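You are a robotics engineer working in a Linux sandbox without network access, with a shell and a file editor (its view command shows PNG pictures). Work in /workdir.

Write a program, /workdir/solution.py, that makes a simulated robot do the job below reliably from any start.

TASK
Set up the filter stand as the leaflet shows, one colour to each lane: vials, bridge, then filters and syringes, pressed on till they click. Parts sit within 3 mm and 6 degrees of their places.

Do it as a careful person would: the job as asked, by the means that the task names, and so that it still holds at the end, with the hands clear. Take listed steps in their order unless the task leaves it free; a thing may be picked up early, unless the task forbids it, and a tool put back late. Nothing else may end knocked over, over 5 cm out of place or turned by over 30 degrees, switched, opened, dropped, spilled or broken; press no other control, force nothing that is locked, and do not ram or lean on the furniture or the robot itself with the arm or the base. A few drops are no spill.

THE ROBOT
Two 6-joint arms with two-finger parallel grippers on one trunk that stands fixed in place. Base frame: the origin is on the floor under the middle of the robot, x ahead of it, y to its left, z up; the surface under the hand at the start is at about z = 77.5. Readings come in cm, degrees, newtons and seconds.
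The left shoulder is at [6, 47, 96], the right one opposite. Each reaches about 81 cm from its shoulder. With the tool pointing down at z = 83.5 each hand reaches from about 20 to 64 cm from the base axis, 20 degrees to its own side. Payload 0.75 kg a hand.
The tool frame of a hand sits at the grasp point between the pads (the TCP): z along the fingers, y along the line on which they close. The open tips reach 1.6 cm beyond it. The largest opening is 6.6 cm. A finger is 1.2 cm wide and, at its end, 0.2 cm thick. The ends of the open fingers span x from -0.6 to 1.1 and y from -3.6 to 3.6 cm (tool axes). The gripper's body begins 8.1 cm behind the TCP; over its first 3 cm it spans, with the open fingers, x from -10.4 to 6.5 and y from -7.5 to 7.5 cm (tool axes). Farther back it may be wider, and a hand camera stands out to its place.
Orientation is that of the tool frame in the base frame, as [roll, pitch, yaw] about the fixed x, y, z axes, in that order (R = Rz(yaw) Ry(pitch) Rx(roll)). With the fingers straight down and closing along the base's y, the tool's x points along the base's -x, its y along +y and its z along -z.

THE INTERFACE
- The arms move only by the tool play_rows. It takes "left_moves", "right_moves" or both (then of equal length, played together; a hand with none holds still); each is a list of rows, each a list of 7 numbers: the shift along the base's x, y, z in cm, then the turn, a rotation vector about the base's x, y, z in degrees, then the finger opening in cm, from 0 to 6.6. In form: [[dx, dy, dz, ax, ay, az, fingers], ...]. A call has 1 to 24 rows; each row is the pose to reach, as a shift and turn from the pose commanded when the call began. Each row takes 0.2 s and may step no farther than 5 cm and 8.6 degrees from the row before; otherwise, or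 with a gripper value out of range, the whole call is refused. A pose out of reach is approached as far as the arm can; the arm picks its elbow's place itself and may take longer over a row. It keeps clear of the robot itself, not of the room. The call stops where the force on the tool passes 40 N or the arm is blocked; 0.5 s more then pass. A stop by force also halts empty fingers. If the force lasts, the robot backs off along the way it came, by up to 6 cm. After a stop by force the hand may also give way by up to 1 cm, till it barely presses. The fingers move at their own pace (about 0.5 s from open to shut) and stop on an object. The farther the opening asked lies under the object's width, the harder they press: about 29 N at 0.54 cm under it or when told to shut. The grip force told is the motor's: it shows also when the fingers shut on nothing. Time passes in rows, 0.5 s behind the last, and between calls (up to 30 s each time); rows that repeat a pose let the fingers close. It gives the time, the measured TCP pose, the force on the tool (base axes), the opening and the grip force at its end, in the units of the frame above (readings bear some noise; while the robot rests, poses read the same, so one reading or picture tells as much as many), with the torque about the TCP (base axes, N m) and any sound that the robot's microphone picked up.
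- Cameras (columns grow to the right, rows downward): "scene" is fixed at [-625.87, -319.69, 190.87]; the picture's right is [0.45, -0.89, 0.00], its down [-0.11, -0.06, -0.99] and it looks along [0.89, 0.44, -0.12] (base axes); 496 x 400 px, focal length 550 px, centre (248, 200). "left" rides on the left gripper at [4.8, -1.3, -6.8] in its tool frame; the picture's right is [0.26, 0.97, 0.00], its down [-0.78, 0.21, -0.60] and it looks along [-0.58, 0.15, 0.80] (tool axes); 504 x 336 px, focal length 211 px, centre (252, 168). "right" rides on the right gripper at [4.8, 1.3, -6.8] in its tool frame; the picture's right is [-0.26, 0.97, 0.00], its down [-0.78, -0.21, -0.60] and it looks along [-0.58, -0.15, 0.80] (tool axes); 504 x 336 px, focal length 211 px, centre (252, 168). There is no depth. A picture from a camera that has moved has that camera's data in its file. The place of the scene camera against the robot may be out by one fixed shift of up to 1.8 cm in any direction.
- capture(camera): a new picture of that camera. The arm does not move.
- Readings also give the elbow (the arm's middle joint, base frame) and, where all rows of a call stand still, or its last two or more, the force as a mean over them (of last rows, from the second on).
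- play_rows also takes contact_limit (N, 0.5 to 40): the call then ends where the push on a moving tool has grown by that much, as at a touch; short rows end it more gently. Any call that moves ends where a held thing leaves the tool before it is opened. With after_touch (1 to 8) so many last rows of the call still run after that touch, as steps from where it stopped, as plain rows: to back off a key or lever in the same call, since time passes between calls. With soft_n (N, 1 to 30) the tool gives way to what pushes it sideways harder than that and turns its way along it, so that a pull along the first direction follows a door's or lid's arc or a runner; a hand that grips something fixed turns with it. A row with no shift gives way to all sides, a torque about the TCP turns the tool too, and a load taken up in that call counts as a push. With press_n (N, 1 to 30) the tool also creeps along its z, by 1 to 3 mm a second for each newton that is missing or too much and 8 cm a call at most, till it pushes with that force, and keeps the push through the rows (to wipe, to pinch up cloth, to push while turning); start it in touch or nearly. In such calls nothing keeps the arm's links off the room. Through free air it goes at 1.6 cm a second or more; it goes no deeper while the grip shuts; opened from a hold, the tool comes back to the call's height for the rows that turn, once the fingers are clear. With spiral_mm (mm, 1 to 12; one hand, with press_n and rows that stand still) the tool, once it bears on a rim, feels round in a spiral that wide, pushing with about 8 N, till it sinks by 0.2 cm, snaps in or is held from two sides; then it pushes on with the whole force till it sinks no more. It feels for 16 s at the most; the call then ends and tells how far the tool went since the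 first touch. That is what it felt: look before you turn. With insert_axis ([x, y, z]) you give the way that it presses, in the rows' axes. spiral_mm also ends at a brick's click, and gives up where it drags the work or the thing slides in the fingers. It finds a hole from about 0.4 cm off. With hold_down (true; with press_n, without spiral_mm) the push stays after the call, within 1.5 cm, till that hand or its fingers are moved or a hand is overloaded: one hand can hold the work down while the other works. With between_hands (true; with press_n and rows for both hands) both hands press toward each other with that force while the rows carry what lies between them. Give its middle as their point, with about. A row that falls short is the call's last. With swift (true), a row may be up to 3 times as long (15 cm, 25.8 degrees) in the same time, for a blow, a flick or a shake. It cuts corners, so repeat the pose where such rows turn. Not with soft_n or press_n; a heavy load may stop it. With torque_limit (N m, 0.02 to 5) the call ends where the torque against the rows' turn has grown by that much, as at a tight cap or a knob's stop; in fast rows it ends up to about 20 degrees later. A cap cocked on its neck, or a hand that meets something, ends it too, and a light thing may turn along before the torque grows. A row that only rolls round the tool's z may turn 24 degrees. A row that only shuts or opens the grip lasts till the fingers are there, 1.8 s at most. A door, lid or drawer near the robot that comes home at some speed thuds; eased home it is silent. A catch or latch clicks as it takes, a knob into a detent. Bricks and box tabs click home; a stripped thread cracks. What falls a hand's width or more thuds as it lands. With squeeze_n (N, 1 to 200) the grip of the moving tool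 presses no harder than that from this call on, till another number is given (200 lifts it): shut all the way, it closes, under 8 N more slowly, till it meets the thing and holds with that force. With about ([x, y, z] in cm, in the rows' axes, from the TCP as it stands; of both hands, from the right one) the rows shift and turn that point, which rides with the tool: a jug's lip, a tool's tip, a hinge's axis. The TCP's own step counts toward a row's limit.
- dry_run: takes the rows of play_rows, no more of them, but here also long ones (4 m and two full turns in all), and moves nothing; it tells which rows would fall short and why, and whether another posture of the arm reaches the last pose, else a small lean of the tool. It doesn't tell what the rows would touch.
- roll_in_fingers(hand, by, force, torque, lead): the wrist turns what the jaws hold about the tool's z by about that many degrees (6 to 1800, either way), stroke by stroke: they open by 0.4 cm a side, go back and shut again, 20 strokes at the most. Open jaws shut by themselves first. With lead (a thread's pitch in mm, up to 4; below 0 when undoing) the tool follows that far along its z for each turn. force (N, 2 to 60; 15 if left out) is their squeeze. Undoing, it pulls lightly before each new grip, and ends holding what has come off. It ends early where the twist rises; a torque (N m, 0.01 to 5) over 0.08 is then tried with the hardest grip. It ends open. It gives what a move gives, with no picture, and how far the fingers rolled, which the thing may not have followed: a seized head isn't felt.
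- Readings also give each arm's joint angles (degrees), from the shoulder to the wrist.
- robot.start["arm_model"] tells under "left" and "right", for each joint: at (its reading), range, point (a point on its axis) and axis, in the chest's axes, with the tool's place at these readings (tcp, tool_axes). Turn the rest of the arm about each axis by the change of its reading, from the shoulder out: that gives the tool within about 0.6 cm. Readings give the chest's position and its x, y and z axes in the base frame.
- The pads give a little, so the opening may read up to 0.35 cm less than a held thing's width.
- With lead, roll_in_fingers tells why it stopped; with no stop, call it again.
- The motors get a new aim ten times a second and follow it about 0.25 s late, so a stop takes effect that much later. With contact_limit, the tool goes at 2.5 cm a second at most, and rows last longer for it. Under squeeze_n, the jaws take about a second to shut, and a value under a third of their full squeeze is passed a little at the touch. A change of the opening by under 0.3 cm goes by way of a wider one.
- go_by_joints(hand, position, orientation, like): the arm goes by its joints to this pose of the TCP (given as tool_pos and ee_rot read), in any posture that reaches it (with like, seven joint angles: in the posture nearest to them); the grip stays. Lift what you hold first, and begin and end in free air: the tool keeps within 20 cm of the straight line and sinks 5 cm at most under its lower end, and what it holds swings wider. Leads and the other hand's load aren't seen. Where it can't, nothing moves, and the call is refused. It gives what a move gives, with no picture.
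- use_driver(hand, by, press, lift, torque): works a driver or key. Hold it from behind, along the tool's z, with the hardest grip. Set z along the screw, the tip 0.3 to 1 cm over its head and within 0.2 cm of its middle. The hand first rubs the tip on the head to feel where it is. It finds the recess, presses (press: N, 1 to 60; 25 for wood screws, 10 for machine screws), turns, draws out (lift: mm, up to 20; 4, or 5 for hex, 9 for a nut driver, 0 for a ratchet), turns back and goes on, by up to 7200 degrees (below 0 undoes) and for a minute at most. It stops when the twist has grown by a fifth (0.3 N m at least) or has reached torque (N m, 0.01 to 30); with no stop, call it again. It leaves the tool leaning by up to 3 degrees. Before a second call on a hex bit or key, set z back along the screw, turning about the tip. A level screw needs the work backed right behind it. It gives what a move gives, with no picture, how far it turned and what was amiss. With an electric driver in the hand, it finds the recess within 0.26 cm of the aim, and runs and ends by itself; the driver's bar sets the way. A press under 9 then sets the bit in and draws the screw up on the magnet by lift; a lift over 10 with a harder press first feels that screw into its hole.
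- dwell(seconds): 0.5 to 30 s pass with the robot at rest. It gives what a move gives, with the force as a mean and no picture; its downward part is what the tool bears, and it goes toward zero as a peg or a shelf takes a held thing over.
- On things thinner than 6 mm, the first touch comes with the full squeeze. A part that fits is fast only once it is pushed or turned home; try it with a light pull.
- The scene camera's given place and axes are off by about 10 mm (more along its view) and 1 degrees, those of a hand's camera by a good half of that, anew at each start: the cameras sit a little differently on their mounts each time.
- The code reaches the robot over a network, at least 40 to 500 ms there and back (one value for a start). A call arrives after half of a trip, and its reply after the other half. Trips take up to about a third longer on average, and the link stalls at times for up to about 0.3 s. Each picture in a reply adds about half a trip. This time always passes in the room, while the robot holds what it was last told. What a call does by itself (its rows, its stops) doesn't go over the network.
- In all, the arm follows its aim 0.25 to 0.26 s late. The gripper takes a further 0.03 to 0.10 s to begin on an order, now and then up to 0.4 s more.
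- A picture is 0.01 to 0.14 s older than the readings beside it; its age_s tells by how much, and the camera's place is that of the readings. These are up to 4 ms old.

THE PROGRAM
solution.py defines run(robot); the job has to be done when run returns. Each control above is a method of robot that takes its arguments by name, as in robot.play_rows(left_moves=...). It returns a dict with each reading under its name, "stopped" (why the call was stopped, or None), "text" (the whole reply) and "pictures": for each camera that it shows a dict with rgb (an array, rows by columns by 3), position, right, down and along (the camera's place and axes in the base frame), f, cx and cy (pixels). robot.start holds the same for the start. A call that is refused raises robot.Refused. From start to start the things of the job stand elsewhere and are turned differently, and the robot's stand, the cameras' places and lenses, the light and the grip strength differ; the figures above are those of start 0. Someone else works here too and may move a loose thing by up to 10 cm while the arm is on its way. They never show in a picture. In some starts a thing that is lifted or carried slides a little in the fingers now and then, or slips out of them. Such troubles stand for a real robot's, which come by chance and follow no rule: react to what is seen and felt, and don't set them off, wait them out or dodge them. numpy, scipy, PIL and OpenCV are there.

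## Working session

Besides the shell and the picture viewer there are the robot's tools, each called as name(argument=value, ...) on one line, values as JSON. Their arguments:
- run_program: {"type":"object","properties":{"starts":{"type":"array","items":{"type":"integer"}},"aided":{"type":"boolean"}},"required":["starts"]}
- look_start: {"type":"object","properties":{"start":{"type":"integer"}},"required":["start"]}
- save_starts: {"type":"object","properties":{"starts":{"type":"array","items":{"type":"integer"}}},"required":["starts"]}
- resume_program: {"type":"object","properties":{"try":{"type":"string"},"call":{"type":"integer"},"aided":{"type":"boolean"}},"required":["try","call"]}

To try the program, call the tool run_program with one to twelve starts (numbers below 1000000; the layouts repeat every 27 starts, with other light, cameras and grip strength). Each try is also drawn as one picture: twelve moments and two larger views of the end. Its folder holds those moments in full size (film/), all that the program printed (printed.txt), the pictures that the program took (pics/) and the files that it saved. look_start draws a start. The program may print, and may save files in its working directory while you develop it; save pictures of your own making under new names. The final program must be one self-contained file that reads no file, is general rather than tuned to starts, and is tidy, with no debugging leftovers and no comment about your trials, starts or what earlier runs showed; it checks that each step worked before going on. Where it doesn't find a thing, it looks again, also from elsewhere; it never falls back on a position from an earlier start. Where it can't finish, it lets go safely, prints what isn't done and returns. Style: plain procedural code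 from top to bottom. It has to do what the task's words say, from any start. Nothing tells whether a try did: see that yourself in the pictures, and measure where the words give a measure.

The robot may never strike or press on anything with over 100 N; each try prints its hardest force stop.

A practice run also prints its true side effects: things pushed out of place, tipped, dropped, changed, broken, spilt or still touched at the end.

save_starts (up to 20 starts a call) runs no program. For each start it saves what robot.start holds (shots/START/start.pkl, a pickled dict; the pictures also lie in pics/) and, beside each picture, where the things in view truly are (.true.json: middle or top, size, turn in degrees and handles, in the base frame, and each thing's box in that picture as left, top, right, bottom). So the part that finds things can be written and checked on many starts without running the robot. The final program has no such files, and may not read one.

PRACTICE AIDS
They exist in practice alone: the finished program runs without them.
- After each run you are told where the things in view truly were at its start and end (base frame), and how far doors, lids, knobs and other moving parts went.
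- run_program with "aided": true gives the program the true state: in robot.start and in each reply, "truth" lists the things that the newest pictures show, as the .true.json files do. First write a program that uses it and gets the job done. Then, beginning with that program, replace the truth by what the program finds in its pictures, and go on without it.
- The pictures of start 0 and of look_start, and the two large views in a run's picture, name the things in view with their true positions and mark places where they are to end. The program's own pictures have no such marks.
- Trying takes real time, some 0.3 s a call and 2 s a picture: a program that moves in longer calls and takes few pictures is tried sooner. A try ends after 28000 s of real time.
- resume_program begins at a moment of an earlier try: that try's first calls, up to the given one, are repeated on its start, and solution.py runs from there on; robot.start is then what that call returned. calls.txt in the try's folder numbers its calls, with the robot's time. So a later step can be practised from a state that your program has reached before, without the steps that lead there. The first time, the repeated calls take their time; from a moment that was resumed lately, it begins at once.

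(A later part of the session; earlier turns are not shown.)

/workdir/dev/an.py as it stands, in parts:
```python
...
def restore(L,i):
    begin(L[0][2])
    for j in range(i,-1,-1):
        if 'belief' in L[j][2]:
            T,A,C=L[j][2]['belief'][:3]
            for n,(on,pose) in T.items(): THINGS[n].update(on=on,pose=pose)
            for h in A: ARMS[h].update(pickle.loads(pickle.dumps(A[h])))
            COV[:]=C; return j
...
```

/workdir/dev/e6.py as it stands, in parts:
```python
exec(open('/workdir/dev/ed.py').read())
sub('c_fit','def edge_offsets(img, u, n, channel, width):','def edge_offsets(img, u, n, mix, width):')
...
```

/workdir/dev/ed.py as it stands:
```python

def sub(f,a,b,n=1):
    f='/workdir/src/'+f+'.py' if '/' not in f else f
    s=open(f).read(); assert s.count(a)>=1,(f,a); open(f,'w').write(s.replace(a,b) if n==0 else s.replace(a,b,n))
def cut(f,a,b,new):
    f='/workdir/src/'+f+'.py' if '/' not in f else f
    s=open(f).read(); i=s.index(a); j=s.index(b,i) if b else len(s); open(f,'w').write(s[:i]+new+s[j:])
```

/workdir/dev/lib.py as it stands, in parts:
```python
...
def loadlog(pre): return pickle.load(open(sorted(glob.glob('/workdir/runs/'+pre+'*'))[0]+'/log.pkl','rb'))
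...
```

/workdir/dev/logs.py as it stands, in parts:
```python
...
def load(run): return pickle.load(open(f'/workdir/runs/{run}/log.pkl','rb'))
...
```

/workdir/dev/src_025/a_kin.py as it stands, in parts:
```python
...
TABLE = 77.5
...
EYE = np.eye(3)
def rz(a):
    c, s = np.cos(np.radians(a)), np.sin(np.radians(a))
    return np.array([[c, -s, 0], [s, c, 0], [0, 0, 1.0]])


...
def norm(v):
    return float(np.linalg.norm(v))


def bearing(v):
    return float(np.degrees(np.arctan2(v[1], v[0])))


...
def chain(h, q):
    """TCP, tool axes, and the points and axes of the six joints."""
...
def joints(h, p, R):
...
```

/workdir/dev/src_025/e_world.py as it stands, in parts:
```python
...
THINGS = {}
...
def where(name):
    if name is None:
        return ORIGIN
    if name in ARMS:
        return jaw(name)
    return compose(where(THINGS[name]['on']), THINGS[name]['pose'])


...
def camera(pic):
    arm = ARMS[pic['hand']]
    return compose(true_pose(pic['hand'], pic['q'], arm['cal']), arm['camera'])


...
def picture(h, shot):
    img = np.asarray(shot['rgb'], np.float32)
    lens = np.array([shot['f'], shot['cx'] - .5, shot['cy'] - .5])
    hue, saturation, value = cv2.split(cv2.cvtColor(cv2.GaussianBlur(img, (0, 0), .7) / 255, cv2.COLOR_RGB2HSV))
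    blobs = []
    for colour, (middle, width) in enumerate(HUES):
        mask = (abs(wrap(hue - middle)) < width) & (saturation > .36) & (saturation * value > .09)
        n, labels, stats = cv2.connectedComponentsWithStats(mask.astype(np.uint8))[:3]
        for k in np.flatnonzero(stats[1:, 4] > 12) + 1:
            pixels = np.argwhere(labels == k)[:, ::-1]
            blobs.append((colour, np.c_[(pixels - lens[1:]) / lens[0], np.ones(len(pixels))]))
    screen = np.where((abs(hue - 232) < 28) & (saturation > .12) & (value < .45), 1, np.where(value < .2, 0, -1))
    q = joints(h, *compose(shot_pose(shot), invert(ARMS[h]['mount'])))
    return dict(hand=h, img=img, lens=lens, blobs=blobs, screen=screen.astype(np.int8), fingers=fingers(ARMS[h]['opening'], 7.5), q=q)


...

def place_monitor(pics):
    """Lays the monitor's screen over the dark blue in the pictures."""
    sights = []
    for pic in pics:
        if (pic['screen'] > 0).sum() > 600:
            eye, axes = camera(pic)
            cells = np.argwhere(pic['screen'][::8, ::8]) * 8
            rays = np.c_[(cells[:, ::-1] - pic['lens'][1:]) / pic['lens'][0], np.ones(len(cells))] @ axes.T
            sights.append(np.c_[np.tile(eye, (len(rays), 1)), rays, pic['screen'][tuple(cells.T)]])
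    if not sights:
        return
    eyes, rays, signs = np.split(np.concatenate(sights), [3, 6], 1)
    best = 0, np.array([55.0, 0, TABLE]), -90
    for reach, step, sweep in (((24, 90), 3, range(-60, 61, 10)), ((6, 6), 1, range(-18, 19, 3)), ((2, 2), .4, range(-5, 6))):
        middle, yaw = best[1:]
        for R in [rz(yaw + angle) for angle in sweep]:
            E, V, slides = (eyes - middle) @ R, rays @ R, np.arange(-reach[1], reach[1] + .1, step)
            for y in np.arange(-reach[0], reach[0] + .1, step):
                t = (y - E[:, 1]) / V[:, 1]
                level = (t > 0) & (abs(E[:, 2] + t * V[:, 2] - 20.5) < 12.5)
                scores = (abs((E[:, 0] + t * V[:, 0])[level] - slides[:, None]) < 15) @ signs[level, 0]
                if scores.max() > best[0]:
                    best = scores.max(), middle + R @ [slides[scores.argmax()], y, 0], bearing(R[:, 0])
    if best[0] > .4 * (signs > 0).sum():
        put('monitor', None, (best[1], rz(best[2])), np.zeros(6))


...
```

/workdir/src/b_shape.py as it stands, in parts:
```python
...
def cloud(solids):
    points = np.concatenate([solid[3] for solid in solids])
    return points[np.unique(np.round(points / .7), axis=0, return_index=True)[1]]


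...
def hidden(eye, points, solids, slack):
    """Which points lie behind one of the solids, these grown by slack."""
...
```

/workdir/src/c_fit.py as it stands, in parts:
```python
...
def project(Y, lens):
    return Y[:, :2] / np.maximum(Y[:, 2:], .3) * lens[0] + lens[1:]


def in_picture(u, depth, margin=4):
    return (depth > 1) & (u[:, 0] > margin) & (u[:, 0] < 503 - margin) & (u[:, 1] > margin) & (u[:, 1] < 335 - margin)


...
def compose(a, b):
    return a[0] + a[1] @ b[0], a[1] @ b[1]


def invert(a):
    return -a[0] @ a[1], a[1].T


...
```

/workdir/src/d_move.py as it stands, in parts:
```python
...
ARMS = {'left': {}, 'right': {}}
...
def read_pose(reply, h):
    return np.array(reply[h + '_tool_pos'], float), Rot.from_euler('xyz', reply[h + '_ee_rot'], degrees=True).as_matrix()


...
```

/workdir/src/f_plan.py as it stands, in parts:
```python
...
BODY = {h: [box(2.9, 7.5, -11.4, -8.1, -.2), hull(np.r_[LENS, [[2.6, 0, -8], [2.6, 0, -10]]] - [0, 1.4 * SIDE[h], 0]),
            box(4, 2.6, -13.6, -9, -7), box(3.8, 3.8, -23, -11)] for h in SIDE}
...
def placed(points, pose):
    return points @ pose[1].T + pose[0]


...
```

```bash
cd /workdir && python3 - <<'E'
import pickle,numpy as np
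for tag,a,b in (('032_start131',0,37),):
  L=pickle.load(open('/workdir/runs/%s/log.pkl'%tag,'rb'))
  for i,(n,k,r) in enumerate(L):
    if i<a or i>b: continue
    print(i,n[:4],r.get('right_tool_pos'),r.get('right_opening'),[(x['centre'],x['tilt'],x['foot_top_z']) for x in r.get('truth',[]) if x['name'] in('disc filter','sample syringe','port bridge') and np.hypot(x['centre'][0]-48.2,x['centre'][1]-5.6)<8.5 and not 0<x['centre'][1]<2],r.get('right_wrist_force',[0,0,0])[2],r.get('heard') or '')
E
```

```text
0 star [47.98, 5.91, 95.74] 1.54 [([47.7, -1.9, 86.4], 0, [84.6, 88.2]), ([48.1, 5.6, 88.9], 0, [87.5, 90.3]), ([48.2, 5.8, 95.7], 2, [89.5, 101.8])] 5.0 snap
1 capt None None [([47.7, -1.8, 86.4], 0, [84.6, 88.2]), ([48.1, 5.6, 88.9], 0, [87.5, 90.3]), ([48.2, 5.8, 95.7], 2, [89.6, 101.8])] 0 
2 play [47.96, 5.87, 95.74] 1.54 [([47.7, -1.9, 86.4], 0, [84.6, 88.2]), ([48.1, 5.6, 88.9], 0, [87.5, 90.3]), ([48.2, 5.7, 95.7], 1, [89.6, 101.8])] -3.5 
3 play [48.03, 5.9, 95.91] 1.54 [([47.8, -1.8, 86.4], 0, [84.6, 88.2]), ([48.2, 5.7, 89.1], 1, [87.6, 90.5]), ([48.3, 5.8, 95.8], 1, [89.7, 101.9])] 1.9 pop
4 play [48.03, 5.91, 95.72] 1.54 [([47.8, -1.8, 86.4], 0, [84.6, 88.2]), ([48.2, 5.7, 88.9], 1, [87.5, 90.3]), ([48.3, 5.8, 95.7], 1, [89.6, 101.8])] 5.9 
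5 play [48.01, 5.8, 94.99] 3.24 [([47.8, -1.8, 86.4], 0, [84.6, 88.2]), ([48.2, 5.7, 88.9], 0, [87.5, 90.3]), ([48.2, 5.7, 95.7], 0, [89.6, 101.7])] -3.3 
6 play [46.58, 3.31, 97.61] 3.24 [([47.8, -1.8, 86.4], 0, [84.6, 88.2]), ([48.2, 5.7, 88.9], 0, [87.5, 90.3]), ([48.2, 5.7, 95.7], 0, [89.6, 101.7])] -0.7 
7 capt None None [([47.8, -1.8, 86.4], 0, [84.6, 88.2]), ([48.2, 5.7, 88.9], 0, [87.5, 90.3]), ([48.2, 5.7, 95.7], 0, [89.6, 101.7])] 0 
8 play [46.34, 2.94, 93.56] 4.35 [([47.8, -1.8, 86.4], 0, [84.6, 88.2]), ([48.2, 5.7, 88.9], 0, [87.5, 90.3]), ([48.2, 5.7, 95.7], 0, [89.6, 101.7])] 5.3 
9 capt None None [([47.8, -1.8, 86.4], 0, [84.6, 88.2]), ([48.2, 5.7, 88.9], 0, [87.5, 90.3]), ([48.2, 5.7, 95.7], 0, [89.6, 101.7])] 0 
10 play [47.68, 5.79, 90.39] 4.35 [([47.8, -1.8, 86.4], 0, [84.6, 88.2]), ([48.2, 5.7, 88.9], 0, [87.5, 90.3]), ([48.2, 5.7, 95.7], 0, [89.6, 101.7])] 1.7 
11 play [47.82, 5.72, 90.42] 4.35 [([47.8, -1.8, 86.4], 0, [84.6, 88.2]), ([48.2, 5.7, 88.9], 0, [87.5, 90.3]), ([48.2, 5.7, 95.7], 0, [89.6, 101.7])] -0.9 
12 play [47.73, 5.81, 90.12] 4.35 [([47.8, -1.8, 86.4], 0, [84.6, 88.2]), ([48.2, 5.7, 88.9], 0, [87.5, 90.3]), ([48.2, 5.7, 95.7], 0, [89.6, 101.7])] 3.7 
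13 play [47.8, 5.73, 90.1] 3.15 [([47.8, -1.9, 86.4], 0, [84.6, 88.2]), ([48.2, 5.6, 88.9], 0, [87.5, 90.3]), ([48.2, 5.6, 95.7], 0, [89.6, 101.8])] -2.4 snap
14 play [47.86, 5.76, 90.07] 3.15 [([47.8, -1.8, 86.4], 0, [84.6, 88.2]), ([48.2, 5.7, 88.9], 0, [87.5, 90.3]), ([48.2, 5.6, 95.7], 0, [89.6, 101.8])] 4.0 
15 play [47.85, 5.77, 90.07] 3.15 [([47.8, -1.8, 86.4], 0, [84.6, 88.2]), ([48.2, 5.7, 88.9], 0, [87.5, 90.3]), ([48.3, 5.7, 95.7], 0, [89.6, 101.8])] 6.2 
16 play [47.86, 5.77, 90.07] 3.15 [([47.8, -1.8, 86.4], 0, [84.6, 88.2]), ([48.2, 5.7, 88.9], 0, [87.5, 90.3]), ([48.3, 5.7, 95.7], 0, [89.6, 101.8])] 7.8 
17 play [47.87, 5.77, 90.07] 3.15 [([47.8, -1.8, 86.4], 0, [84.6, 88.2]), ([48.2, 5.7, 88.9], 0, [87.5, 90.3]), ([48.3, 5.7, 95.7], 0, [89.6, 101.8])] 5.7 
18 play [47.92, 5.75, 90.32] 3.15 [([47.8, -1.8, 86.6], 1, [84.8, 88.5]), ([48.3, 5.7, 89.1], 1, [87.7, 90.5]), ([48.4, 5.7, 95.9], 1, [89.8, 102.0])] -8.9 
19 play [47.93, 5.76, 90.33] 3.15 [([47.8, -1.8, 86.6], 1, [84.8, 88.5]), ([48.3, 5.7, 89.1], 1, [87.7, 90.6]), ([48.4, 5.7, 95.9], 1, [89.8, 102.0])] 3.2 
20 play [47.93, 5.77, 90.3] 3.15 [([47.8, -1.8, 86.6], 1, [84.8, 88.4]), ([48.3, 5.7, 89.1], 1, [87.7, 90.5]), ([48.4, 5.7, 95.9], 1, [89.8, 102.0])] 4.2 
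21 play [47.92, 5.75, 90.1] 3.15 [([47.8, -1.8, 86.4], 1, [84.6, 88.2]), ([48.3, 5.7, 88.9], 1, [87.5, 90.3]), ([48.4, 5.7, 95.7], 1, [89.6, 101.8])] 1.2 
22 play [47.92, 5.77, 90.09] 3.13 [([47.8, -1.8, 86.4], 1, [84.6, 88.2]), ([48.3, 5.7, 88.9], 1, [87.5, 90.3]), ([48.4, 5.7, 95.7], 1, [89.6, 101.8])] 3.8 
23 play [47.93, 5.78, 90.09] 3.13 [([47.8, -1.8, 86.4], 1, [84.6, 88.2]), ([48.3, 5.7, 88.9], 1, [87.5, 90.3]), ([48.4, 5.7, 95.7], 1, [89.6, 101.8])] 5.4 
24 play [47.94, 5.79, 90.08] 3.15 [([47.8, -1.8, 86.4], 1, [84.6, 88.2]), ([48.3, 5.7, 88.9], 1, [87.5, 90.3]), ([48.4, 5.7, 95.7], 1, [89.6, 101.8])] 8.1 
25 play [47.95, 5.8, 90.08] 3.15 [([47.8, -1.8, 86.4], 1, [84.6, 88.2]), ([48.3, 5.7, 88.9], 1, [87.5, 90.3]), ([48.4, 5.7, 95.7], 1, [89.6, 101.8])] 6.5 
26 play [47.96, 5.81, 90.55] 3.15 [([47.8, -1.8, 86.9], 2, [85.0, 88.9]), ([48.3, 5.7, 89.4], 2, [87.9, 90.8]), ([48.5, 5.8, 96.1], 2, [90.0, 102.2])] -9.6 
27 play [47.99, 5.82, 90.63] 3.15 [([47.8, -1.8, 87.0], 2, [85.0, 88.9]), ([48.3, 5.7, 89.4], 2, [88.0, 90.9]), ([48.5, 5.8, 96.2], 2, [90.1, 102.3])] 0.2 
28 play [47.99, 5.82, 90.6] 3.15 [([47.8, -1.8, 87.0], 2, [85.0, 88.9]), ([48.3, 5.7, 89.4], 2, [87.9, 90.8]), ([48.5, 5.8, 96.2], 2, [90.0, 102.3])] -0.7 
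29 play [47.99, 5.81, 90.58] 3.15 [([47.8, -1.8, 86.9], 1, [85.0, 88.9]), ([48.3, 5.7, 89.4], 2, [87.9, 90.8]), ([48.5, 5.8, 96.1], 2, [90.0, 102.3])] -1.7 
30 play [47.98, 5.8, 90.56] 3.15 [([47.8, -1.8, 86.9], 1, [85.0, 88.9]), ([48.3, 5.7, 89.4], 1, [87.9, 90.8]), ([48.5, 5.8, 96.1], 1, [90.0, 102.2])] 0.3 
31 play [47.98, 5.79, 90.55] 3.13 [([47.8, -1.8, 86.9], 2, [85.0, 88.8]), ([48.3, 5.7, 89.3], 2, [87.9, 90.8]), ([48.5, 5.7, 96.1], 2, [90.0, 102.2])] 0.6 
32 play [47.97, 5.79, 90.52] 3.13 [([47.8, -1.8, 86.8], 2, [84.9, 88.7]), ([48.3, 5.7, 89.3], 2, [87.9, 90.8]), ([48.5, 5.7, 96.1], 2, [90.0, 102.2])] 3.7 
33 play [48.1, 5.81, 93.65] 3.15 [([47.9, -1.8, 90.0], 2, [88.1, 91.9]), ([48.4, 5.7, 92.5], 2, [91.0, 93.9]), ([48.6, 5.8, 99.2], 2, [93.1, 105.4])] -9.4 
34 play [47.98, 5.98, 94.06] 3.15 [([47.8, -1.6, 90.4], 2, [88.5, 92.2]), ([48.2, 5.9, 92.9], 2, [91.4, 94.3]), ([48.5, 5.9, 99.6], 2, [93.5, 105.7])] -6.2 
35 play [48.01, 6.03, 94.06] 3.15 [([47.9, -1.5, 90.3], 2, [88.4, 92.2]), ([48.3, 5.9, 92.9], 2, [91.4, 94.3]), ([48.5, 5.9, 99.6], 2, [93.5, 105.7])] 2.5 
36 play [47.96, 6.04, 93.78] 3.15 [([47.8, -1.5, 90.0], 2, [88.1, 92.0]), ([48.3, 6.0, 92.6], 2, [91.1, 94.0]), ([48.5, 5.9, 99.3], 2, [93.2, 105.5])] -1.1 
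37 play [47.95, 5.97, 93.0] 3.15 [([47.7, -1.6, 89.3], 2, [87.4, 91.2]), ([48.2, 5.9, 91.8], 2, [90.3, 93.3]), ([48.5, 5.9, 98.6], 2, [92.4, 104.7])] -0.5 
```

```bash
cd /workdir && cat > dev/d11.py <<'E'
exec(open('/workdir/dev/an.py').read())
for tag in sys.argv[1:]:
    L=loadlog(tag)
    M=[(i,x) for i,(n,k,r) in enumerate(L) for x in r.get('truth',[]) if 'monitor' in x['name']]
    last=None
    for i,x in M:
        key=(tuple(x['centre']),x['yaw'])
        if key!=last: print(tag,i,x); last=key
    restore(L,30)
    if THINGS['monitor']['pose'] is not None: print(' est',where('monitor')[0],bearing(where('monitor')[1][:,0]))
    else: print(' est None')
    if not M: continue
    x=M[0][1]; R=rz(x['yaw']); c=np.array(x['centre']); half=np.array(x['size'])/2
    out=[]
    for i,(n,k,r) in enumerate(L):
        if n=='capture': continue
        h='right'; q=joints(h,*read_pose(r,h)); p,A,pts,_=chain(h,q)
        for lab,P in (('hand',placed(np.r_[cloud(BODY[h])],(p,A))),('fore',np.linspace(pts[2],pts[3],10)),('upper',np.linspace(pts[0],pts[2],10))):
            d=np.linalg.norm(np.maximum(abs((P-c)@R)-half,0),axis=1).min()-(0 if lab=='hand' else 5)
            out.append((round(d,1),i,lab,p.round(0)))
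    print(sorted(out,key=lambda v:v[0])[:8])
E
python3 dev/d11.py 027_start131 027_start109; grep -n "FAILED\|plan" runs/027_start131/trace.txt
```

```text
027_start131 0 {'name': 'monitor', 'centre': [49.4, -71.6, 95.5], 'size': [36.0, 19.0, 36.0], 'yaw': -102.0, 'tilt': 0, 'foot_top_z': [77.5, 113.5]}
027_start131 286 {'name': 'monitor', 'centre': [48.3, -76.5, 95.5], 'size': [36.0, 19.0, 36.0], 'yaw': -99.0, 'tilt': 0, 'foot_top_z': [77.5, 113.5]}
027_start131 287 {'name': 'monitor', 'centre': [48.1, -77.8, 95.5], 'size': [36.0, 19.0, 36.0], 'yaw': -100.0, 'tilt': 0, 'foot_top_z': [77.5, 113.5]}
027_start131 289 {'name': 'monitor', 'centre': [48.0, -78.2, 95.5], 'size': [36.0, 19.0, 36.0], 'yaw': -100.0, 'tilt': 0, 'foot_top_z': [77.5, 113.5]}
 est None
[(np.float64(-5.0), 286, 'fore', array([ 55., -41.,  97.])), (np.float64(-5.0), 287, 'fore', array([ 55., -42.,  93.])), (np.float64(-5.0), 289, 'fore', array([ 55., -43.,  87.])), (np.float64(-5.0), 291, 'fore', array([ 55., -41.,  84.])), (np.float64(-5.0), 292, 'fore', array([ 55., -41.,  84.])), (np.float64(-5.0), 293, 'fore', array([ 55., -41.,  84.])), (np.float64(-5.0), 294, 'fore', array([ 55., -41.,  89.])), (np.float64(-3.2), 314, 'fore', array([ 53., -39.,  87.]))]
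027_start109 19 {'name': 'monitor', 'centre': [54.4, -66.6, 95.5], 'size': [36.0, 19.0, 36.0], 'yaw': -102.0, 'tilt': 0, 'foot_top_z': [77.5, 113.5]}
027_start109 321 {'name': 'monitor', 'centre': [53.9, -72.4, 95.5], 'size': [36.0, 19.0, 36.0], 'yaw': -102.0, 'tilt': 0, 'foot_top_z': [77.5, 113.5]}
027_start109 322 {'name': 'monitor', 'centre': [53.9, -72.5, 95.5], 'size': [36.0, 19.0, 36.0], 'yaw': -102.0, 'tilt': 0, 'foot_top_z': [77.5, 113.5]}
027_start109 358 {'name': 'monitor', 'centre': [53.8, -72.9, 95.5], 'size': [36.0, 19.0, 36.0], 'yaw': -102.0, 'tilt': 0, 'foot_top_z': [77.5, 113.5]}
027_start109 360 {'name': 'monitor', 'centre': [53.8, -72.7, 95.5], 'size': [36.0, 19.0, 36.0], 'yaw': -101.0, 'tilt': 0, 'foot_top_z': [77.5, 113.5]}
027_start109 370 {'name': 'monitor', 'centre': [53.8, -72.9, 95.5], 'size': [36.0, 19.0, 36.0], 'yaw': -102.0, 'tilt': 0, 'foot_top_z': [77.5, 113.5]}
027_start109 434 {'name': 'monitor', 'centre': [54.0, -74.9, 95.5], 'size': [36.0, 19.0, 36.0], 'yaw': -104.0, 'tilt': 0, 'foot_top_z': [77.5, 113.5]}
027_start109 436 {'name': 'monitor', 'centre': [54.0, -75.0, 95.5], 'size': [36.0, 19.0, 36.0], 'yaw': -104.0, 'tilt': 0, 'foot_top_z': [77.5, 113.5]}
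027_start109 438 {'name': 'monitor', 'centre': [53.9, -78.5, 95.5], 'size': [36.0, 19.0, 36.0], 'yaw': -105.0, 'tilt': 0, 'foot_top_z': [77.5, 113.5]}
 est None
[(np.float64(-5.0), 321, 'fore', array([ 55., -39.,  94.])), (np.float64(-5.0), 322, 'fore', array([ 55., -39.,  94.])), (np.float64(-5.0), 324, 'fore', array([ 55., -39.,  88.])), (np.float64(-5.0), 326, 'fore', array([ 54., -37.,  85.])), (np.float64(-5.0), 327, 'fore', array([ 54., -37.,  85.])), (np.float64(-5.0), 328, 'fore', array([ 54., -38.,  90.])), (np.float64(-5.0), 369, 'fore', array([ 53., -37.,  93.])), (np.float64(-5.0), 370, 'fore', array([ 55., -39.,  91.]))]
3: 32  plan_route red vial -> [np.float64(4.109606977246963), 'right', 2]
4: 32  plan_route blue vial -> [np.float64(1.428103238504995), 'left', 0]
5: 32  plan_route yellow vial -> [np.float64(0.26964303917026816), 'left', 0]
6: 32  plan_route green vial -> [np.float64(0.15327585876862423), 'left', 0]
7: 32  plan_route red vial -> [np.float64(4.635759589549386), 'left', 6]
8: 32  plan_route blue vial -> [np.float64(4.459645331451289), 'left', 0]
9: 32  plan_route yellow vial -> [np.float64(0.41233436509966115), 'right', 1]
10: 32  plan_route red vial -> [np.float64(5.664892523221841), 'left', 0]
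11: 32  plan_route blue vial -> [np.float64(4.459645331451289), 'left', 0]
12: 32  plan_route red vial -> [np.float64(5.664892523221841), 'left', 0]
15: 32  plan_route green vial -> [np.float64(0.15327585876862423), 'left', 0]
30: 59  plan_route red vial -> [np.float64(4.5805916303760625), 'left', 6]
31: 59  plan_route blue vial -> [np.float64(4.851335095530608), 'left', 0]
32: 59  plan_route yellow vial -> [np.float64(0.41150455382002166), 'right', 1]
33: 59  plan_route red vial -> [np.float64(5.640396427189433), 'left', 6]
34: 59  plan_route blue vial -> [np.float64(4.851335095530608), 'left', 0]
35: 59  plan_route red vial -> [np.float64(5.640396427189433), 'left', 6]
38: 59  plan_route yellow vial -> [np.float64(0.41150455382002166), 'right', 1]
53: 85  plan_route red vial -> [np.float64(5.517710811073141), 'left', 0]
54: 85  plan_route blue vial -> [np.float64(4.87631795552281), 'left', 0]
55: 85  plan_route red vial -> [np.float64(5.517710811073141), 'left', 0]
58: 85  plan_route blue vial -> [np.float64(4.87631795552281), 'left', 0]
74:118  plan_route red vial -> [np.float64(5.540168948668053), 'left', 0]
77:118  plan_route red vial -> [np.float64(5.540168948668053), 'left', 0]
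92:146  plan_route bridge -> [np.float64(0.33415754293284416), 'right', 1]
95:146  plan_route bridge -> [np.float64(0.33415754293284416), 'right', 1]
116:179  plan_route yellow filter -> [np.float64(0.9435863698970705), 'right', 0]
117:179  plan_route blue filter -> [np.float64(0.8904026604839974), 'right', 0]
118:179  plan_route green filter -> [np.float64(0.7345114721105007), 'right', 0]
119:179  plan_route red filter -> [np.float64(1.3264907617752124), 'right', 1]
120:179  plan_route yellow filter -> [np.float64(0.9435863698970705), 'right', 0]
121:179  plan_route blue filter -> [np.float64(0.8946692546164199), 'right', 0]
122:179  plan_route red filter -> [np.float64(1.3264907617752124), 'right', 1]
123:179  plan_route yellow filter -> [np.float64(0.9435863698970705), 'right', 0]
124:179  plan_route red filter -> [np.float64(1.3264907617752124), 'right', 1]
125:179  plan_route red filter -> [np.float64(1.3264907617752124), 'right', 1]
128:179  plan_route green filter -> [np.float64(0.7345114721105007), 'right', 0]
145:205  plan_route yellow filter -> [np.float64(0.9469038706602048), 'right', 0]
146:205  plan_route blue filter -> [np.float64(0.8916460408857851), 'right', 0]
147:205  plan_route red filter -> [np.float64(1.3150705850015385), 'right', 1]
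148:205  plan_route yellow filter -> [np.float64(0.9469038706602048), 'right', 0]
149:205  plan_route red filter -> [np.float64(1.3150705850015385), 'right', 1]
150:205  plan_route red filter -> [np.float64(1.3150705850015385), 'right', 1]
153:205  plan_route blue filter -> [np.float64(0.8916460408857851), 'right', 0]
170:231  plan_route yellow filter -> [np.float64(0.9678401385869722), 'right', 0]
171:231  plan_route red filter -> [np.float64(1.3622875886351138), 'right', 1]
172:231  plan_route red filter -> [np.float64(1.3622875886351138), 'right', 1]
175:231  plan_route yellow filter -> [np.float64(0.9678401385869722), 'right', 0]
192:259  plan_route red filter -> [np.float64(1.388682835310005), 'right', 1]
195:259  plan_route red filter -> [np.float64(1.388682835310005), 'right', 1]
212:285  plan_route yellow syringe -> [np.float64(10.897442127378858), 'right', 0]
213:285  plan_route red syringe -> [np.float64(0.7254677663483629), 'right', 0]
214:285  plan_route blue syringe -> [np.float64(13.092169715678127), 'right', 0]
215:285  plan_route green syringe -> [np.float64(1.533416454474915), 'right', 0]
216:285  plan_route yellow syringe -> [np.float64(1.1035875990656603), 'right', 0]
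217:285  plan_route blue syringe -> [np.float64(13.092169715678127), 'right', 0]
218:285  plan_route green syringe -> [np.float64(1.533416454474915), 'right', 0]
219:285  plan_route blue syringe -> [np.float64(1.2105276246865855), 'right', 2]
220:285  plan_route green syringe -> [np.float64(1.533416454474915), 'right', 0]
221:285  plan_route green syringe -> [np.float64(6.835006501932593), 'right', 0]
222:285  plan_route blue syringe -> [np.float64(1.1642660180679247), 'right', 2]
225:285  plan_route red syringe -> [np.float64(0.7254677663483629), 'right', 0]
242:311  plan_route yellow syringe -> [np.float64(1.1056506966873947), 'right', 2]
243:311  plan_route blue syringe -> [np.float64(12.709657703093749), 'right', 0]
244:311  plan_route green syringe -> [np.float64(1.535695025453476), 'right', 0]
245:311  plan_route blue syringe -> [np.float64(1.2123889331642526), 'right', 2]
246:311  plan_route green syringe -> [np.float64(1.535695025453476), 'right', 0]
247:311  plan_route green syringe -> [np.float64(7.070297133471997), 'right', 1]
248:311  plan_route blue syringe -> [np.float64(1.1711347229714923), 'right', 2]
251:311  plan_route yellow syringe -> [np.float64(1.1056506966873947), 'right', 2]
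270:339  plan_route blue syringe -> [np.float64(1.2192380806834218), 'right', 2]
271:339  plan_route green syringe -> [np.float64(1.5380682371312084), 'right', 0]
272:339  plan_route green syringe -> [np.float64(7.096097844537918), 'right', 1]
273:339  plan_route blue syringe -> [np.float64(1.1790168747320933), 'right', 2]
276:339  plan_route green syringe -> [np.float64(1.5380682371312084), 'right', 0]
295:369  plan_route blue syringe -> [np.float64(1.1876689847964346), 'right', 2]
298:369  plan_route blue syringe -> [np.float64(1.1876689847964346), 'right', 2]
```

```bash
cd /workdir && python3 - <<'E'
exec(open('/workdir/dev/an.py').read())
import json
M={}
for f in glob.glob('shots/*/**/*.true.json',recursive=True):
    s=int(f.split('/')[1]); d=json.load(open(f))
    d=d if isinstance(d,list) else d.get('things',d)
    for x in d:
        if 'monitor' in x['name']: M[s%27]=(x['centre'][:2],x['yaw'])
for tag in sorted(os.listdir('runs')):
    if tag[:3] not in('023','025','027'): continue
    try: L=loadlog(tag)
    except Exception: continue
    s=int(tag.split('start')[1])
    T=[x for n,k,r in L for x in r.get('truth',[]) if 'monitor' in x['name']]
    if T: M.setdefault(s%27,(T[0]['centre'][:2],T[0]['yaw']))
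    if tag[:3]=='027':
        restore(L,32); print(tag,M.get(s%27),'est',None if THINGS['monitor']['pose'] is None else (compose(where('monitor'),(np.array([0,4.5,0]),EYE))[0][:2],round(bearing(where('monitor')[1][:,0]))))
print(sorted(M.items()))
ims=[]
for tag in ('027_start131','027_start109'):
    L=loadlog(tag); caps=[r['pictures']['right']['rgb'] for n,k,r in L[:33] if n=='capture' and k['camera']=='right']
    ims+=[cv2.rotate(cv2.cvtColor(np.array(caps[j],np.uint8),cv2.COLOR_RGB2BGR),cv2.ROTATE_180) for j in (0,1,5)]
cv2.imwrite('view/a.png',np.vstack([np.hstack(ims[:3]),np.hstack(ims[3:])]))
E
```

```text
027_start109 ([54.4, -66.6], -102.0) est None
027_start112 ([59.4, -61.6], -102.0) est (array([ 58.89, -60.54]), -103)
027_start114 ([54.4, -46.6], -102.0) est (array([ 53.79, -46.79]), -104)
027_start115 ([54.4, -66.6], -102.0) est (array([ 60.36, -63.13]), -72)
027_start116 ([49.4, -76.6], -102.0) est (array([ 48.02, -76.59]), -103)
027_start118 ([49.4, -41.6], -102.0) est (array([ 49.23, -41.46]), -103)
027_start119 ([54.4, -66.6], -102.0) est (array([ 53.92, -66.66]), -103)
027_start121 ([59.4, -61.6], -102.0) est (array([ 58.88, -61.65]), -102)
027_start122 ([54.4, -66.6], -102.0) est (array([ 55.01, -66.16]), -102)
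027_start127 ([54.4, -71.6], -102.0) est (array([ 59.63, -69.49]), -83)
027_start131 ([49.4, -71.6], -102.0) est None
027_start134 ([49.4, -41.6], -102.0) est (array([ 49.23, -41.46]), -103)
[(0, ([49.4, -41.6], -102.0)), (1, ([54.4, -66.6], -102.0)), (2, ([54.4, -66.6], -102.0)), (4, ([59.4, -61.6], -102.0)), (6, ([54.4, -46.6], -102.0)), (7, ([54.4, -66.6], -102.0)), (8, ([49.4, -76.6], -102.0)), (10, ([49.4, -41.6], -102.0)), (11, ([54.4, -66.6], -102.0)), (12, ([54.4, -66.6], -102.0)), (13, ([59.4, -61.6], -102.0)), (14, ([54.4, -66.6], -102.0)), (18, ([49.4, -41.6], -102.0)), (19, ([54.4, -71.6], -102.0)), (22, ([54.4, -61.6], -102.0)), (23, ([49.4, -71.6], -102.0)), (24, ([54.4, -46.6], -102.0)), (26, ([49.4, -41.6], -102.0))]
```

View /workdir/view/a.png

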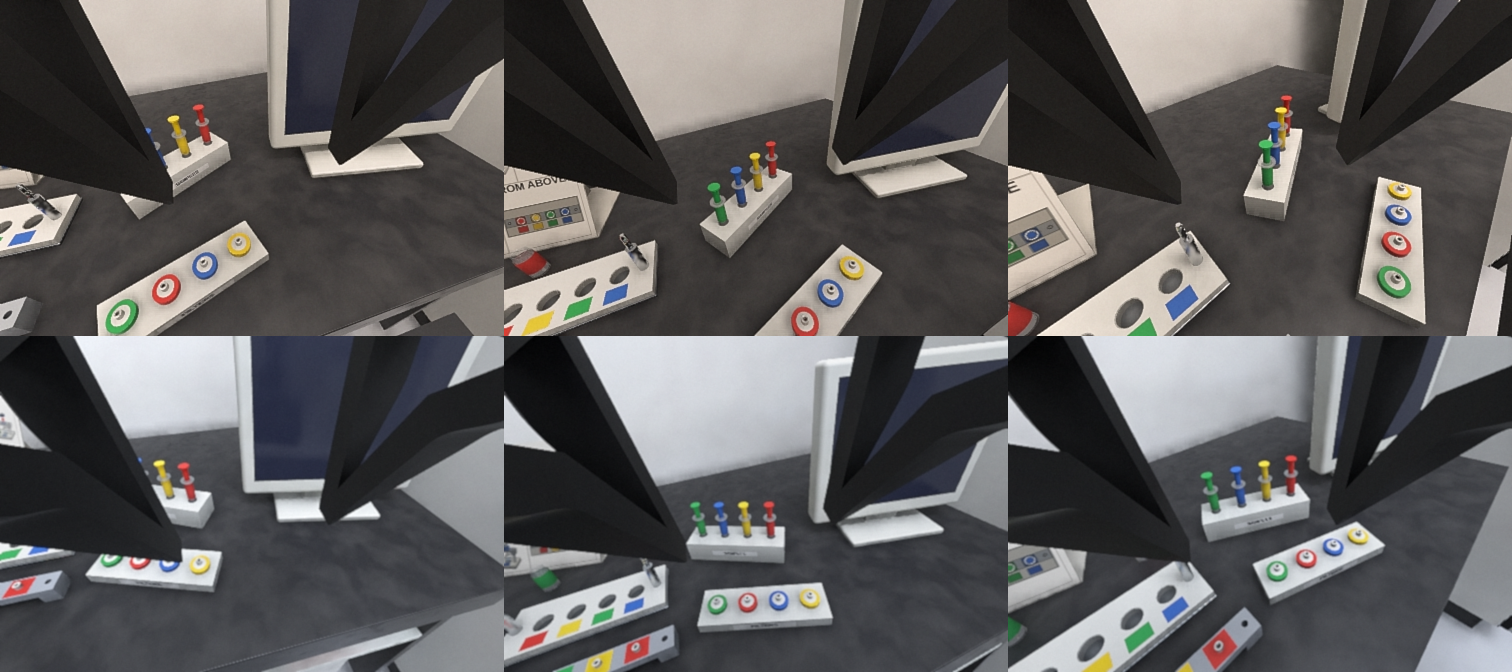

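```bash
cd /workdir && cat > dev/m1.py <<'E'
exec(open('/workdir/dev/an.py').read())
MON={0:(49.4,-41.6),1:(54.4,-66.6),4:(59.4,-61.6),6:(54.4,-46.6),7:(54.4,-66.6),8:(49.4,-76.6),10:(49.4,-41.6),11:(54.4,-66.6),13:(59.4,-61.6),14:(54.4,-66.6),19:(54.4,-71.6),23:(49.4,-71.6),26:(49.4,-41.6)}
ims=[]
for tag in sorted(os.listdir('runs')):
    if tag[:3]!='027': continue
    L=loadlog(tag); restore(L,32); s=int(tag.split('start')[1])
    caps=[(k['camera'],r['pictures'][k['camera']]) for n,k,r in L[:33] if n=='capture']
    for h in ARMS: ARMS[h]['opening']=6.59
    pics=[picture(h,x) for h,x in caps if h=='right']
    R=rz(-102); pose=(np.r_[MON[s%27],TABLE]-R@[0,4.5,0],R)
    pic=pics[0]; eye,axes=camera(pic)
    P=placed(np.array([[x,0,z] for x in np.arange(-14,14.1,1) for z in np.arange(10,30,1.)]),pose); Y=(P-eye)@axes; u=project(Y,pic['lens'])
    ok=in_picture(u,Y[:,2]); f=invert(ARMS['right']['camera']); ok&=~hidden(-f[0]@f[1],(Y-f[0])@f[1],pic['fingers'],.3)
    c=pic['img'][u[ok,1].astype(int),u[ok,0].astype(int)]
    img=pic['img'].reshape(-1,3); l=img.mean(1); white=np.median(img[l>np.percentile(l,90)],0); tab=np.median(pic['img'][20:80,150:350].reshape(-1,3),0)
    print(tag,ok.sum(),'screen',np.percentile(c,[20,50,80],axis=0).round().astype(int).tolist(),'white',white,'table',tab,'mask',(pic['screen']>0).sum())
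    if s in (109,131,115,127):
        m=np.zeros((336,504,3),np.uint8); m[pic['screen']>0]=(255,0,0); m[pic['screen']<0]=(90,90,90); ims.append(cv2.resize(cv2.rotate(m,cv2.ROTATE_180),None,fx=.6,fy=.6))
cv2.imwrite('view/a.png',np.hstack(ims))
E
python3 dev/m1.py
```

```text
027_start109 220 screen [[40, 44, 65], [45, 49, 70], [52, 57, 75]] white [223. 227. 232.] table [70. 72. 77.] mask 22939
027_start112 441 screen [[37, 41, 59], [41, 46, 63], [47, 52, 68]] white [205. 212. 213.] table [76. 79. 82.] mask 25068
027_start114 511 screen [[39, 43, 59], [41, 45, 61], [47, 51, 65]] white [186. 189. 179.] table [75. 76. 75.] mask 27983
027_start115 171 screen [[56, 55, 72], [59, 58, 76], [71, 68, 83]] white [255. 255. 255.] table [100.  91.  88.] mask 11686
027_start116 40 screen [[44, 46, 64], [51, 53, 69], [54, 56, 72]] white [218. 219. 221.] table [82. 81. 83.] mask 8927
027_start118 444 screen [[46, 49, 65], [48, 52, 68], [55, 57, 73]] white [214. 214. 200.] table [77. 76. 74.] mask 33957
027_start119 192 screen [[38, 40, 54], [39, 41, 55], [45, 47, 59]] white [216. 210. 201.] table [72. 70. 69.] mask 12595
027_start121 418 screen [[41, 44, 57], [47, 50, 61], [54, 56, 66]] white [226. 222. 204.] table [78. 76. 72.] mask 16052
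027_start122 240 screen [[47, 51, 67], [51, 55, 71], [61, 65, 79]] white [250. 252. 240.] table [83. 84. 82.] mask 16086
027_start127 132 screen [[38, 39, 49], [45, 45, 53], [48, 48, 56]] white [206. 197. 178.] table [67. 64. 58.] mask 7713
027_start131 103 screen [[39, 39, 52], [47, 47, 58], [51, 51, 61]] white [212. 202. 192.] table [73. 69. 67.] mask 9118
027_start134 414 screen [[46, 46, 61], [48, 49, 64], [52, 52, 67]] white [221. 211. 195.] table [82. 78. 75.] mask 29075
```

View /workdir/view/a.png

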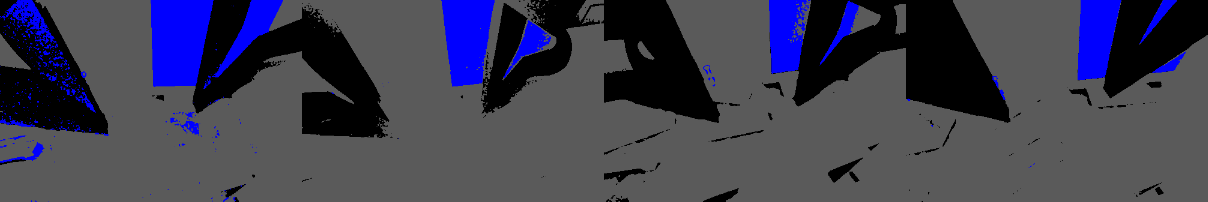

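```bash
cd /workdir && python3 - <<'E'
exec(open('dev/ed.py').read())
sub('src/e_world.py',"""    screen = np.where((abs(hue - 232) < 28) & (saturation > .12) & (value < .45), 1, np.where(value < .2, 0, -1))
""","")
sub('src/e_world.py',"blobs=blobs, screen=screen.astype(np.int8), fingers","blobs=blobs, fingers")
cut('src/e_world.py','def place_monitor(pics):','    best = 0, np.array([55.0','''def screen_rays(pic):
    """Eye and direction of rays through a picture, each with 1 where it meets dark blue and -1 where something else."""
    img = cv2.resize(pic['img'], None, fx=1 / 8, fy=1 / 8, interpolation=cv2.INTER_AREA) + 1
    light = img.mean(2) / np.percentile(img.mean(2), 95)
    blue = img[..., 2] / img[..., :2].mean(2)
    blue = (blue > 1.14 * np.median(blue[light > .25])) & (light > .14) & (light < .4) & (img[..., 0] > .75 * img[..., 1])
    signs = np.where(cv2.morphologyEx(blue.astype(np.uint8), cv2.MORPH_OPEN, np.ones((2, 2), np.uint8)), 1, np.where(light > .3, -1, 0))
    cells, (eye, axes) = np.argwhere(signs), camera(pic)
    rays = np.c_[(8 * cells[:, ::-1] + 3.5 - pic['lens'][1:]) / pic['lens'][0], np.ones(len(cells))] @ axes.T
    return np.c_[np.tile(eye, (len(rays), 1)), rays, signs[tuple(cells.T)]]


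def place_monitor(pics):
    """Lays the monitor's screen over the dark blue in the pictures."""
    sights = [rays for rays in map(screen_rays, pics) if (rays[:, 6] > 0).sum() > 10]
    if not sights:
        return
    eyes, rays, signs = np.split(np.concatenate(sights), [3, 6], 1)
''')
E
cat > dev/m2.py <<'E'
exec(open('/workdir/dev/an.py').read())
MON={0:(49.4,-41.6),1:(54.4,-66.6),2:(54.4,-66.6),4:(59.4,-61.6),6:(54.4,-46.6),7:(54.4,-66.6),8:(49.4,-76.6),10:(49.4,-41.6),11:(54.4,-66.6),13:(59.4,-61.6),14:(54.4,-66.6),18:(49.4,-41.6),19:(54.4,-71.6),22:(54.4,-61.6),23:(49.4,-71.6),24:(54.4,-46.6),26:(49.4,-41.6)}
for tag in sorted(os.listdir('runs')):
    if tag[:3] not in sys.argv[1:]: continue
    L=loadlog(tag); s=int(tag.split('start')[1])
    j=min(j for j,x in enumerate(L) if 'belief' in x[2]); restore(L,j)
    caps=[(k['camera'],r['pictures'][k['camera']]) for n,k,r in L[:j+1] if n=='capture']
    for h in ARMS: ARMS[h]['opening']=6.59
    pics=[picture(h,x) for h,x in caps]
    THINGS['monitor']['pose']=None; t=time.time(); place_monitor(pics)
    print(tag,MON.get(s%27),'est',None if THINGS['monitor']['pose'] is None else (compose(where('monitor'),(np.array([0,4.5,0]),EYE))[0][:2]-MON.get(s%27,0),round(bearing(where('monitor')[1][:,0]))),[int((screen_rays(p)[:,6]>0).sum()) for p in pics],'%.1fs'%(time.time()-t))
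E
python3 dev/m2.py 027 025 023
```

```text
Traceback (most recent call last):
  File "/workdir/dev/m2.py", line 6, in <module>
    j=min(j for j,x in enumerate(L) if 'belief' in x[2]); restore(L,j)
ValueError: min() iterable argument is empty
```

```bash
cd /workdir && sed -i "s/^    j=min(j for j,x in enumerate(L) if 'belief' in x\[2\]); restore(L,j)/    j=min([j for j,x in enumerate(L) if 'belief' in x[2]],default=None)\n    if j is None: continue\n    restore(L,j)/" dev/m2.py && python3 dev/m2.py 027 025 023
```

```text
025_start55 (54.4, -66.6) est (array([1.61, 1.18]), -99) [0, 0, 0, 0, 0, 0, 0, 218, 63, 58, 0, 0, 27, 77] 0.1s
025_start56 (54.4, -66.6) est (array([0.98, 1.11]), -103) [0, 0, 0, 0, 0, 0, 0, 206, 84, 40, 0, 0, 44, 73] 0.1s
025_start58 (59.4, -61.6) est (array([1.78, 1.62]), -100) [0, 0, 0, 47, 0, 0, 0, 238, 134, 37, 0, 26, 94, 72] 0.1s
025_start60 (54.4, -46.6) est (array([0.71, 0.62]), -103) [0, 0, 0, 127, 0, 0, 0, 406, 291, 115, 0, 156, 199, 166] 0.1s
025_start73 (54.4, -71.6) est (array([2.58, 1.67]), -99) [0, 0, 0, 0, 0, 0, 0, 151, 51, 15, 0, 0, 0, 22] 0.1s
027_start109 (54.4, -66.6) est (array([2.03, 1.68]), -95) [0, 0, 0, 0, 0, 0, 0, 228, 65, 67, 0, 0, 18, 71] 0.1s
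027_start112 (59.4, -61.6) est (array([2.1 , 1.15]), -100) [0, 0, 0, 27, 0, 0, 0, 270, 163, 50, 0, 8, 115, 60] 0.1s
027_start114 (54.4, -46.6) est (array([1.45, 0.21]), -101) [0, 0, 0, 108, 0, 0, 0, 402, 268, 140, 0, 167, 200, 200] 0.1s
027_start115 (54.4, -66.6) est (array([3.19, 1.33]), -96) [0, 0, 0, 0, 0, 0, 0, 174, 34, 11, 0, 0, 10, 67] 0.1s
027_start116 (49.4, -76.6) est (array([0.5 , 0.09]), -104) [0, 0, 0, 0, 0, 0, 0, 105, 93, 10, 0, 0, 0, 4] 0.1s
027_start118 (49.4, -41.6) est (array([0.59, 0.81]), -102) [0, 0, 0, 63, 0, 0, 0, 494, 409, 126, 0, 257, 208, 328] 0.1s
027_start119 (54.4, -66.6) est (array([0.77, 1.13]), -98) [0, 0, 0, 0, 0, 0, 0, 170, 52, 28, 0, 0, 15, 84] 0.1s
027_start121 (59.4, -61.6) est (array([0.48, 0.3 ]), -105) [0, 0, 0, 26, 0, 0, 0, 232, 108, 55, 0, 60, 92, 93] 0.1s
027_start122 (54.4, -66.6) est (array([2.19, 0.8 ]), -102) [0, 0, 0, 0, 0, 0, 0, 221, 82, 71, 0, 0, 27, 59] 0.1s
027_start127 (54.4, -71.6) est (array([2.26, 0.92]), -99) [0, 0, 0, 0, 0, 0, 0, 141, 46, 31, 0, 0, 4, 21] 0.1s
027_start131 (49.4, -71.6) est (array([1.56, 1.11]), -101) [0, 0, 0, 4, 0, 0, 0, 122, 79, 0, 0, 0, 0, 11] 0.1s
027_start134 (49.4, -41.6) est (array([0.52, 0.72]), -102) [0, 0, 0, 48, 0, 0, 0, 422, 389, 120, 0, 246, 210, 276] 0.1s
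```

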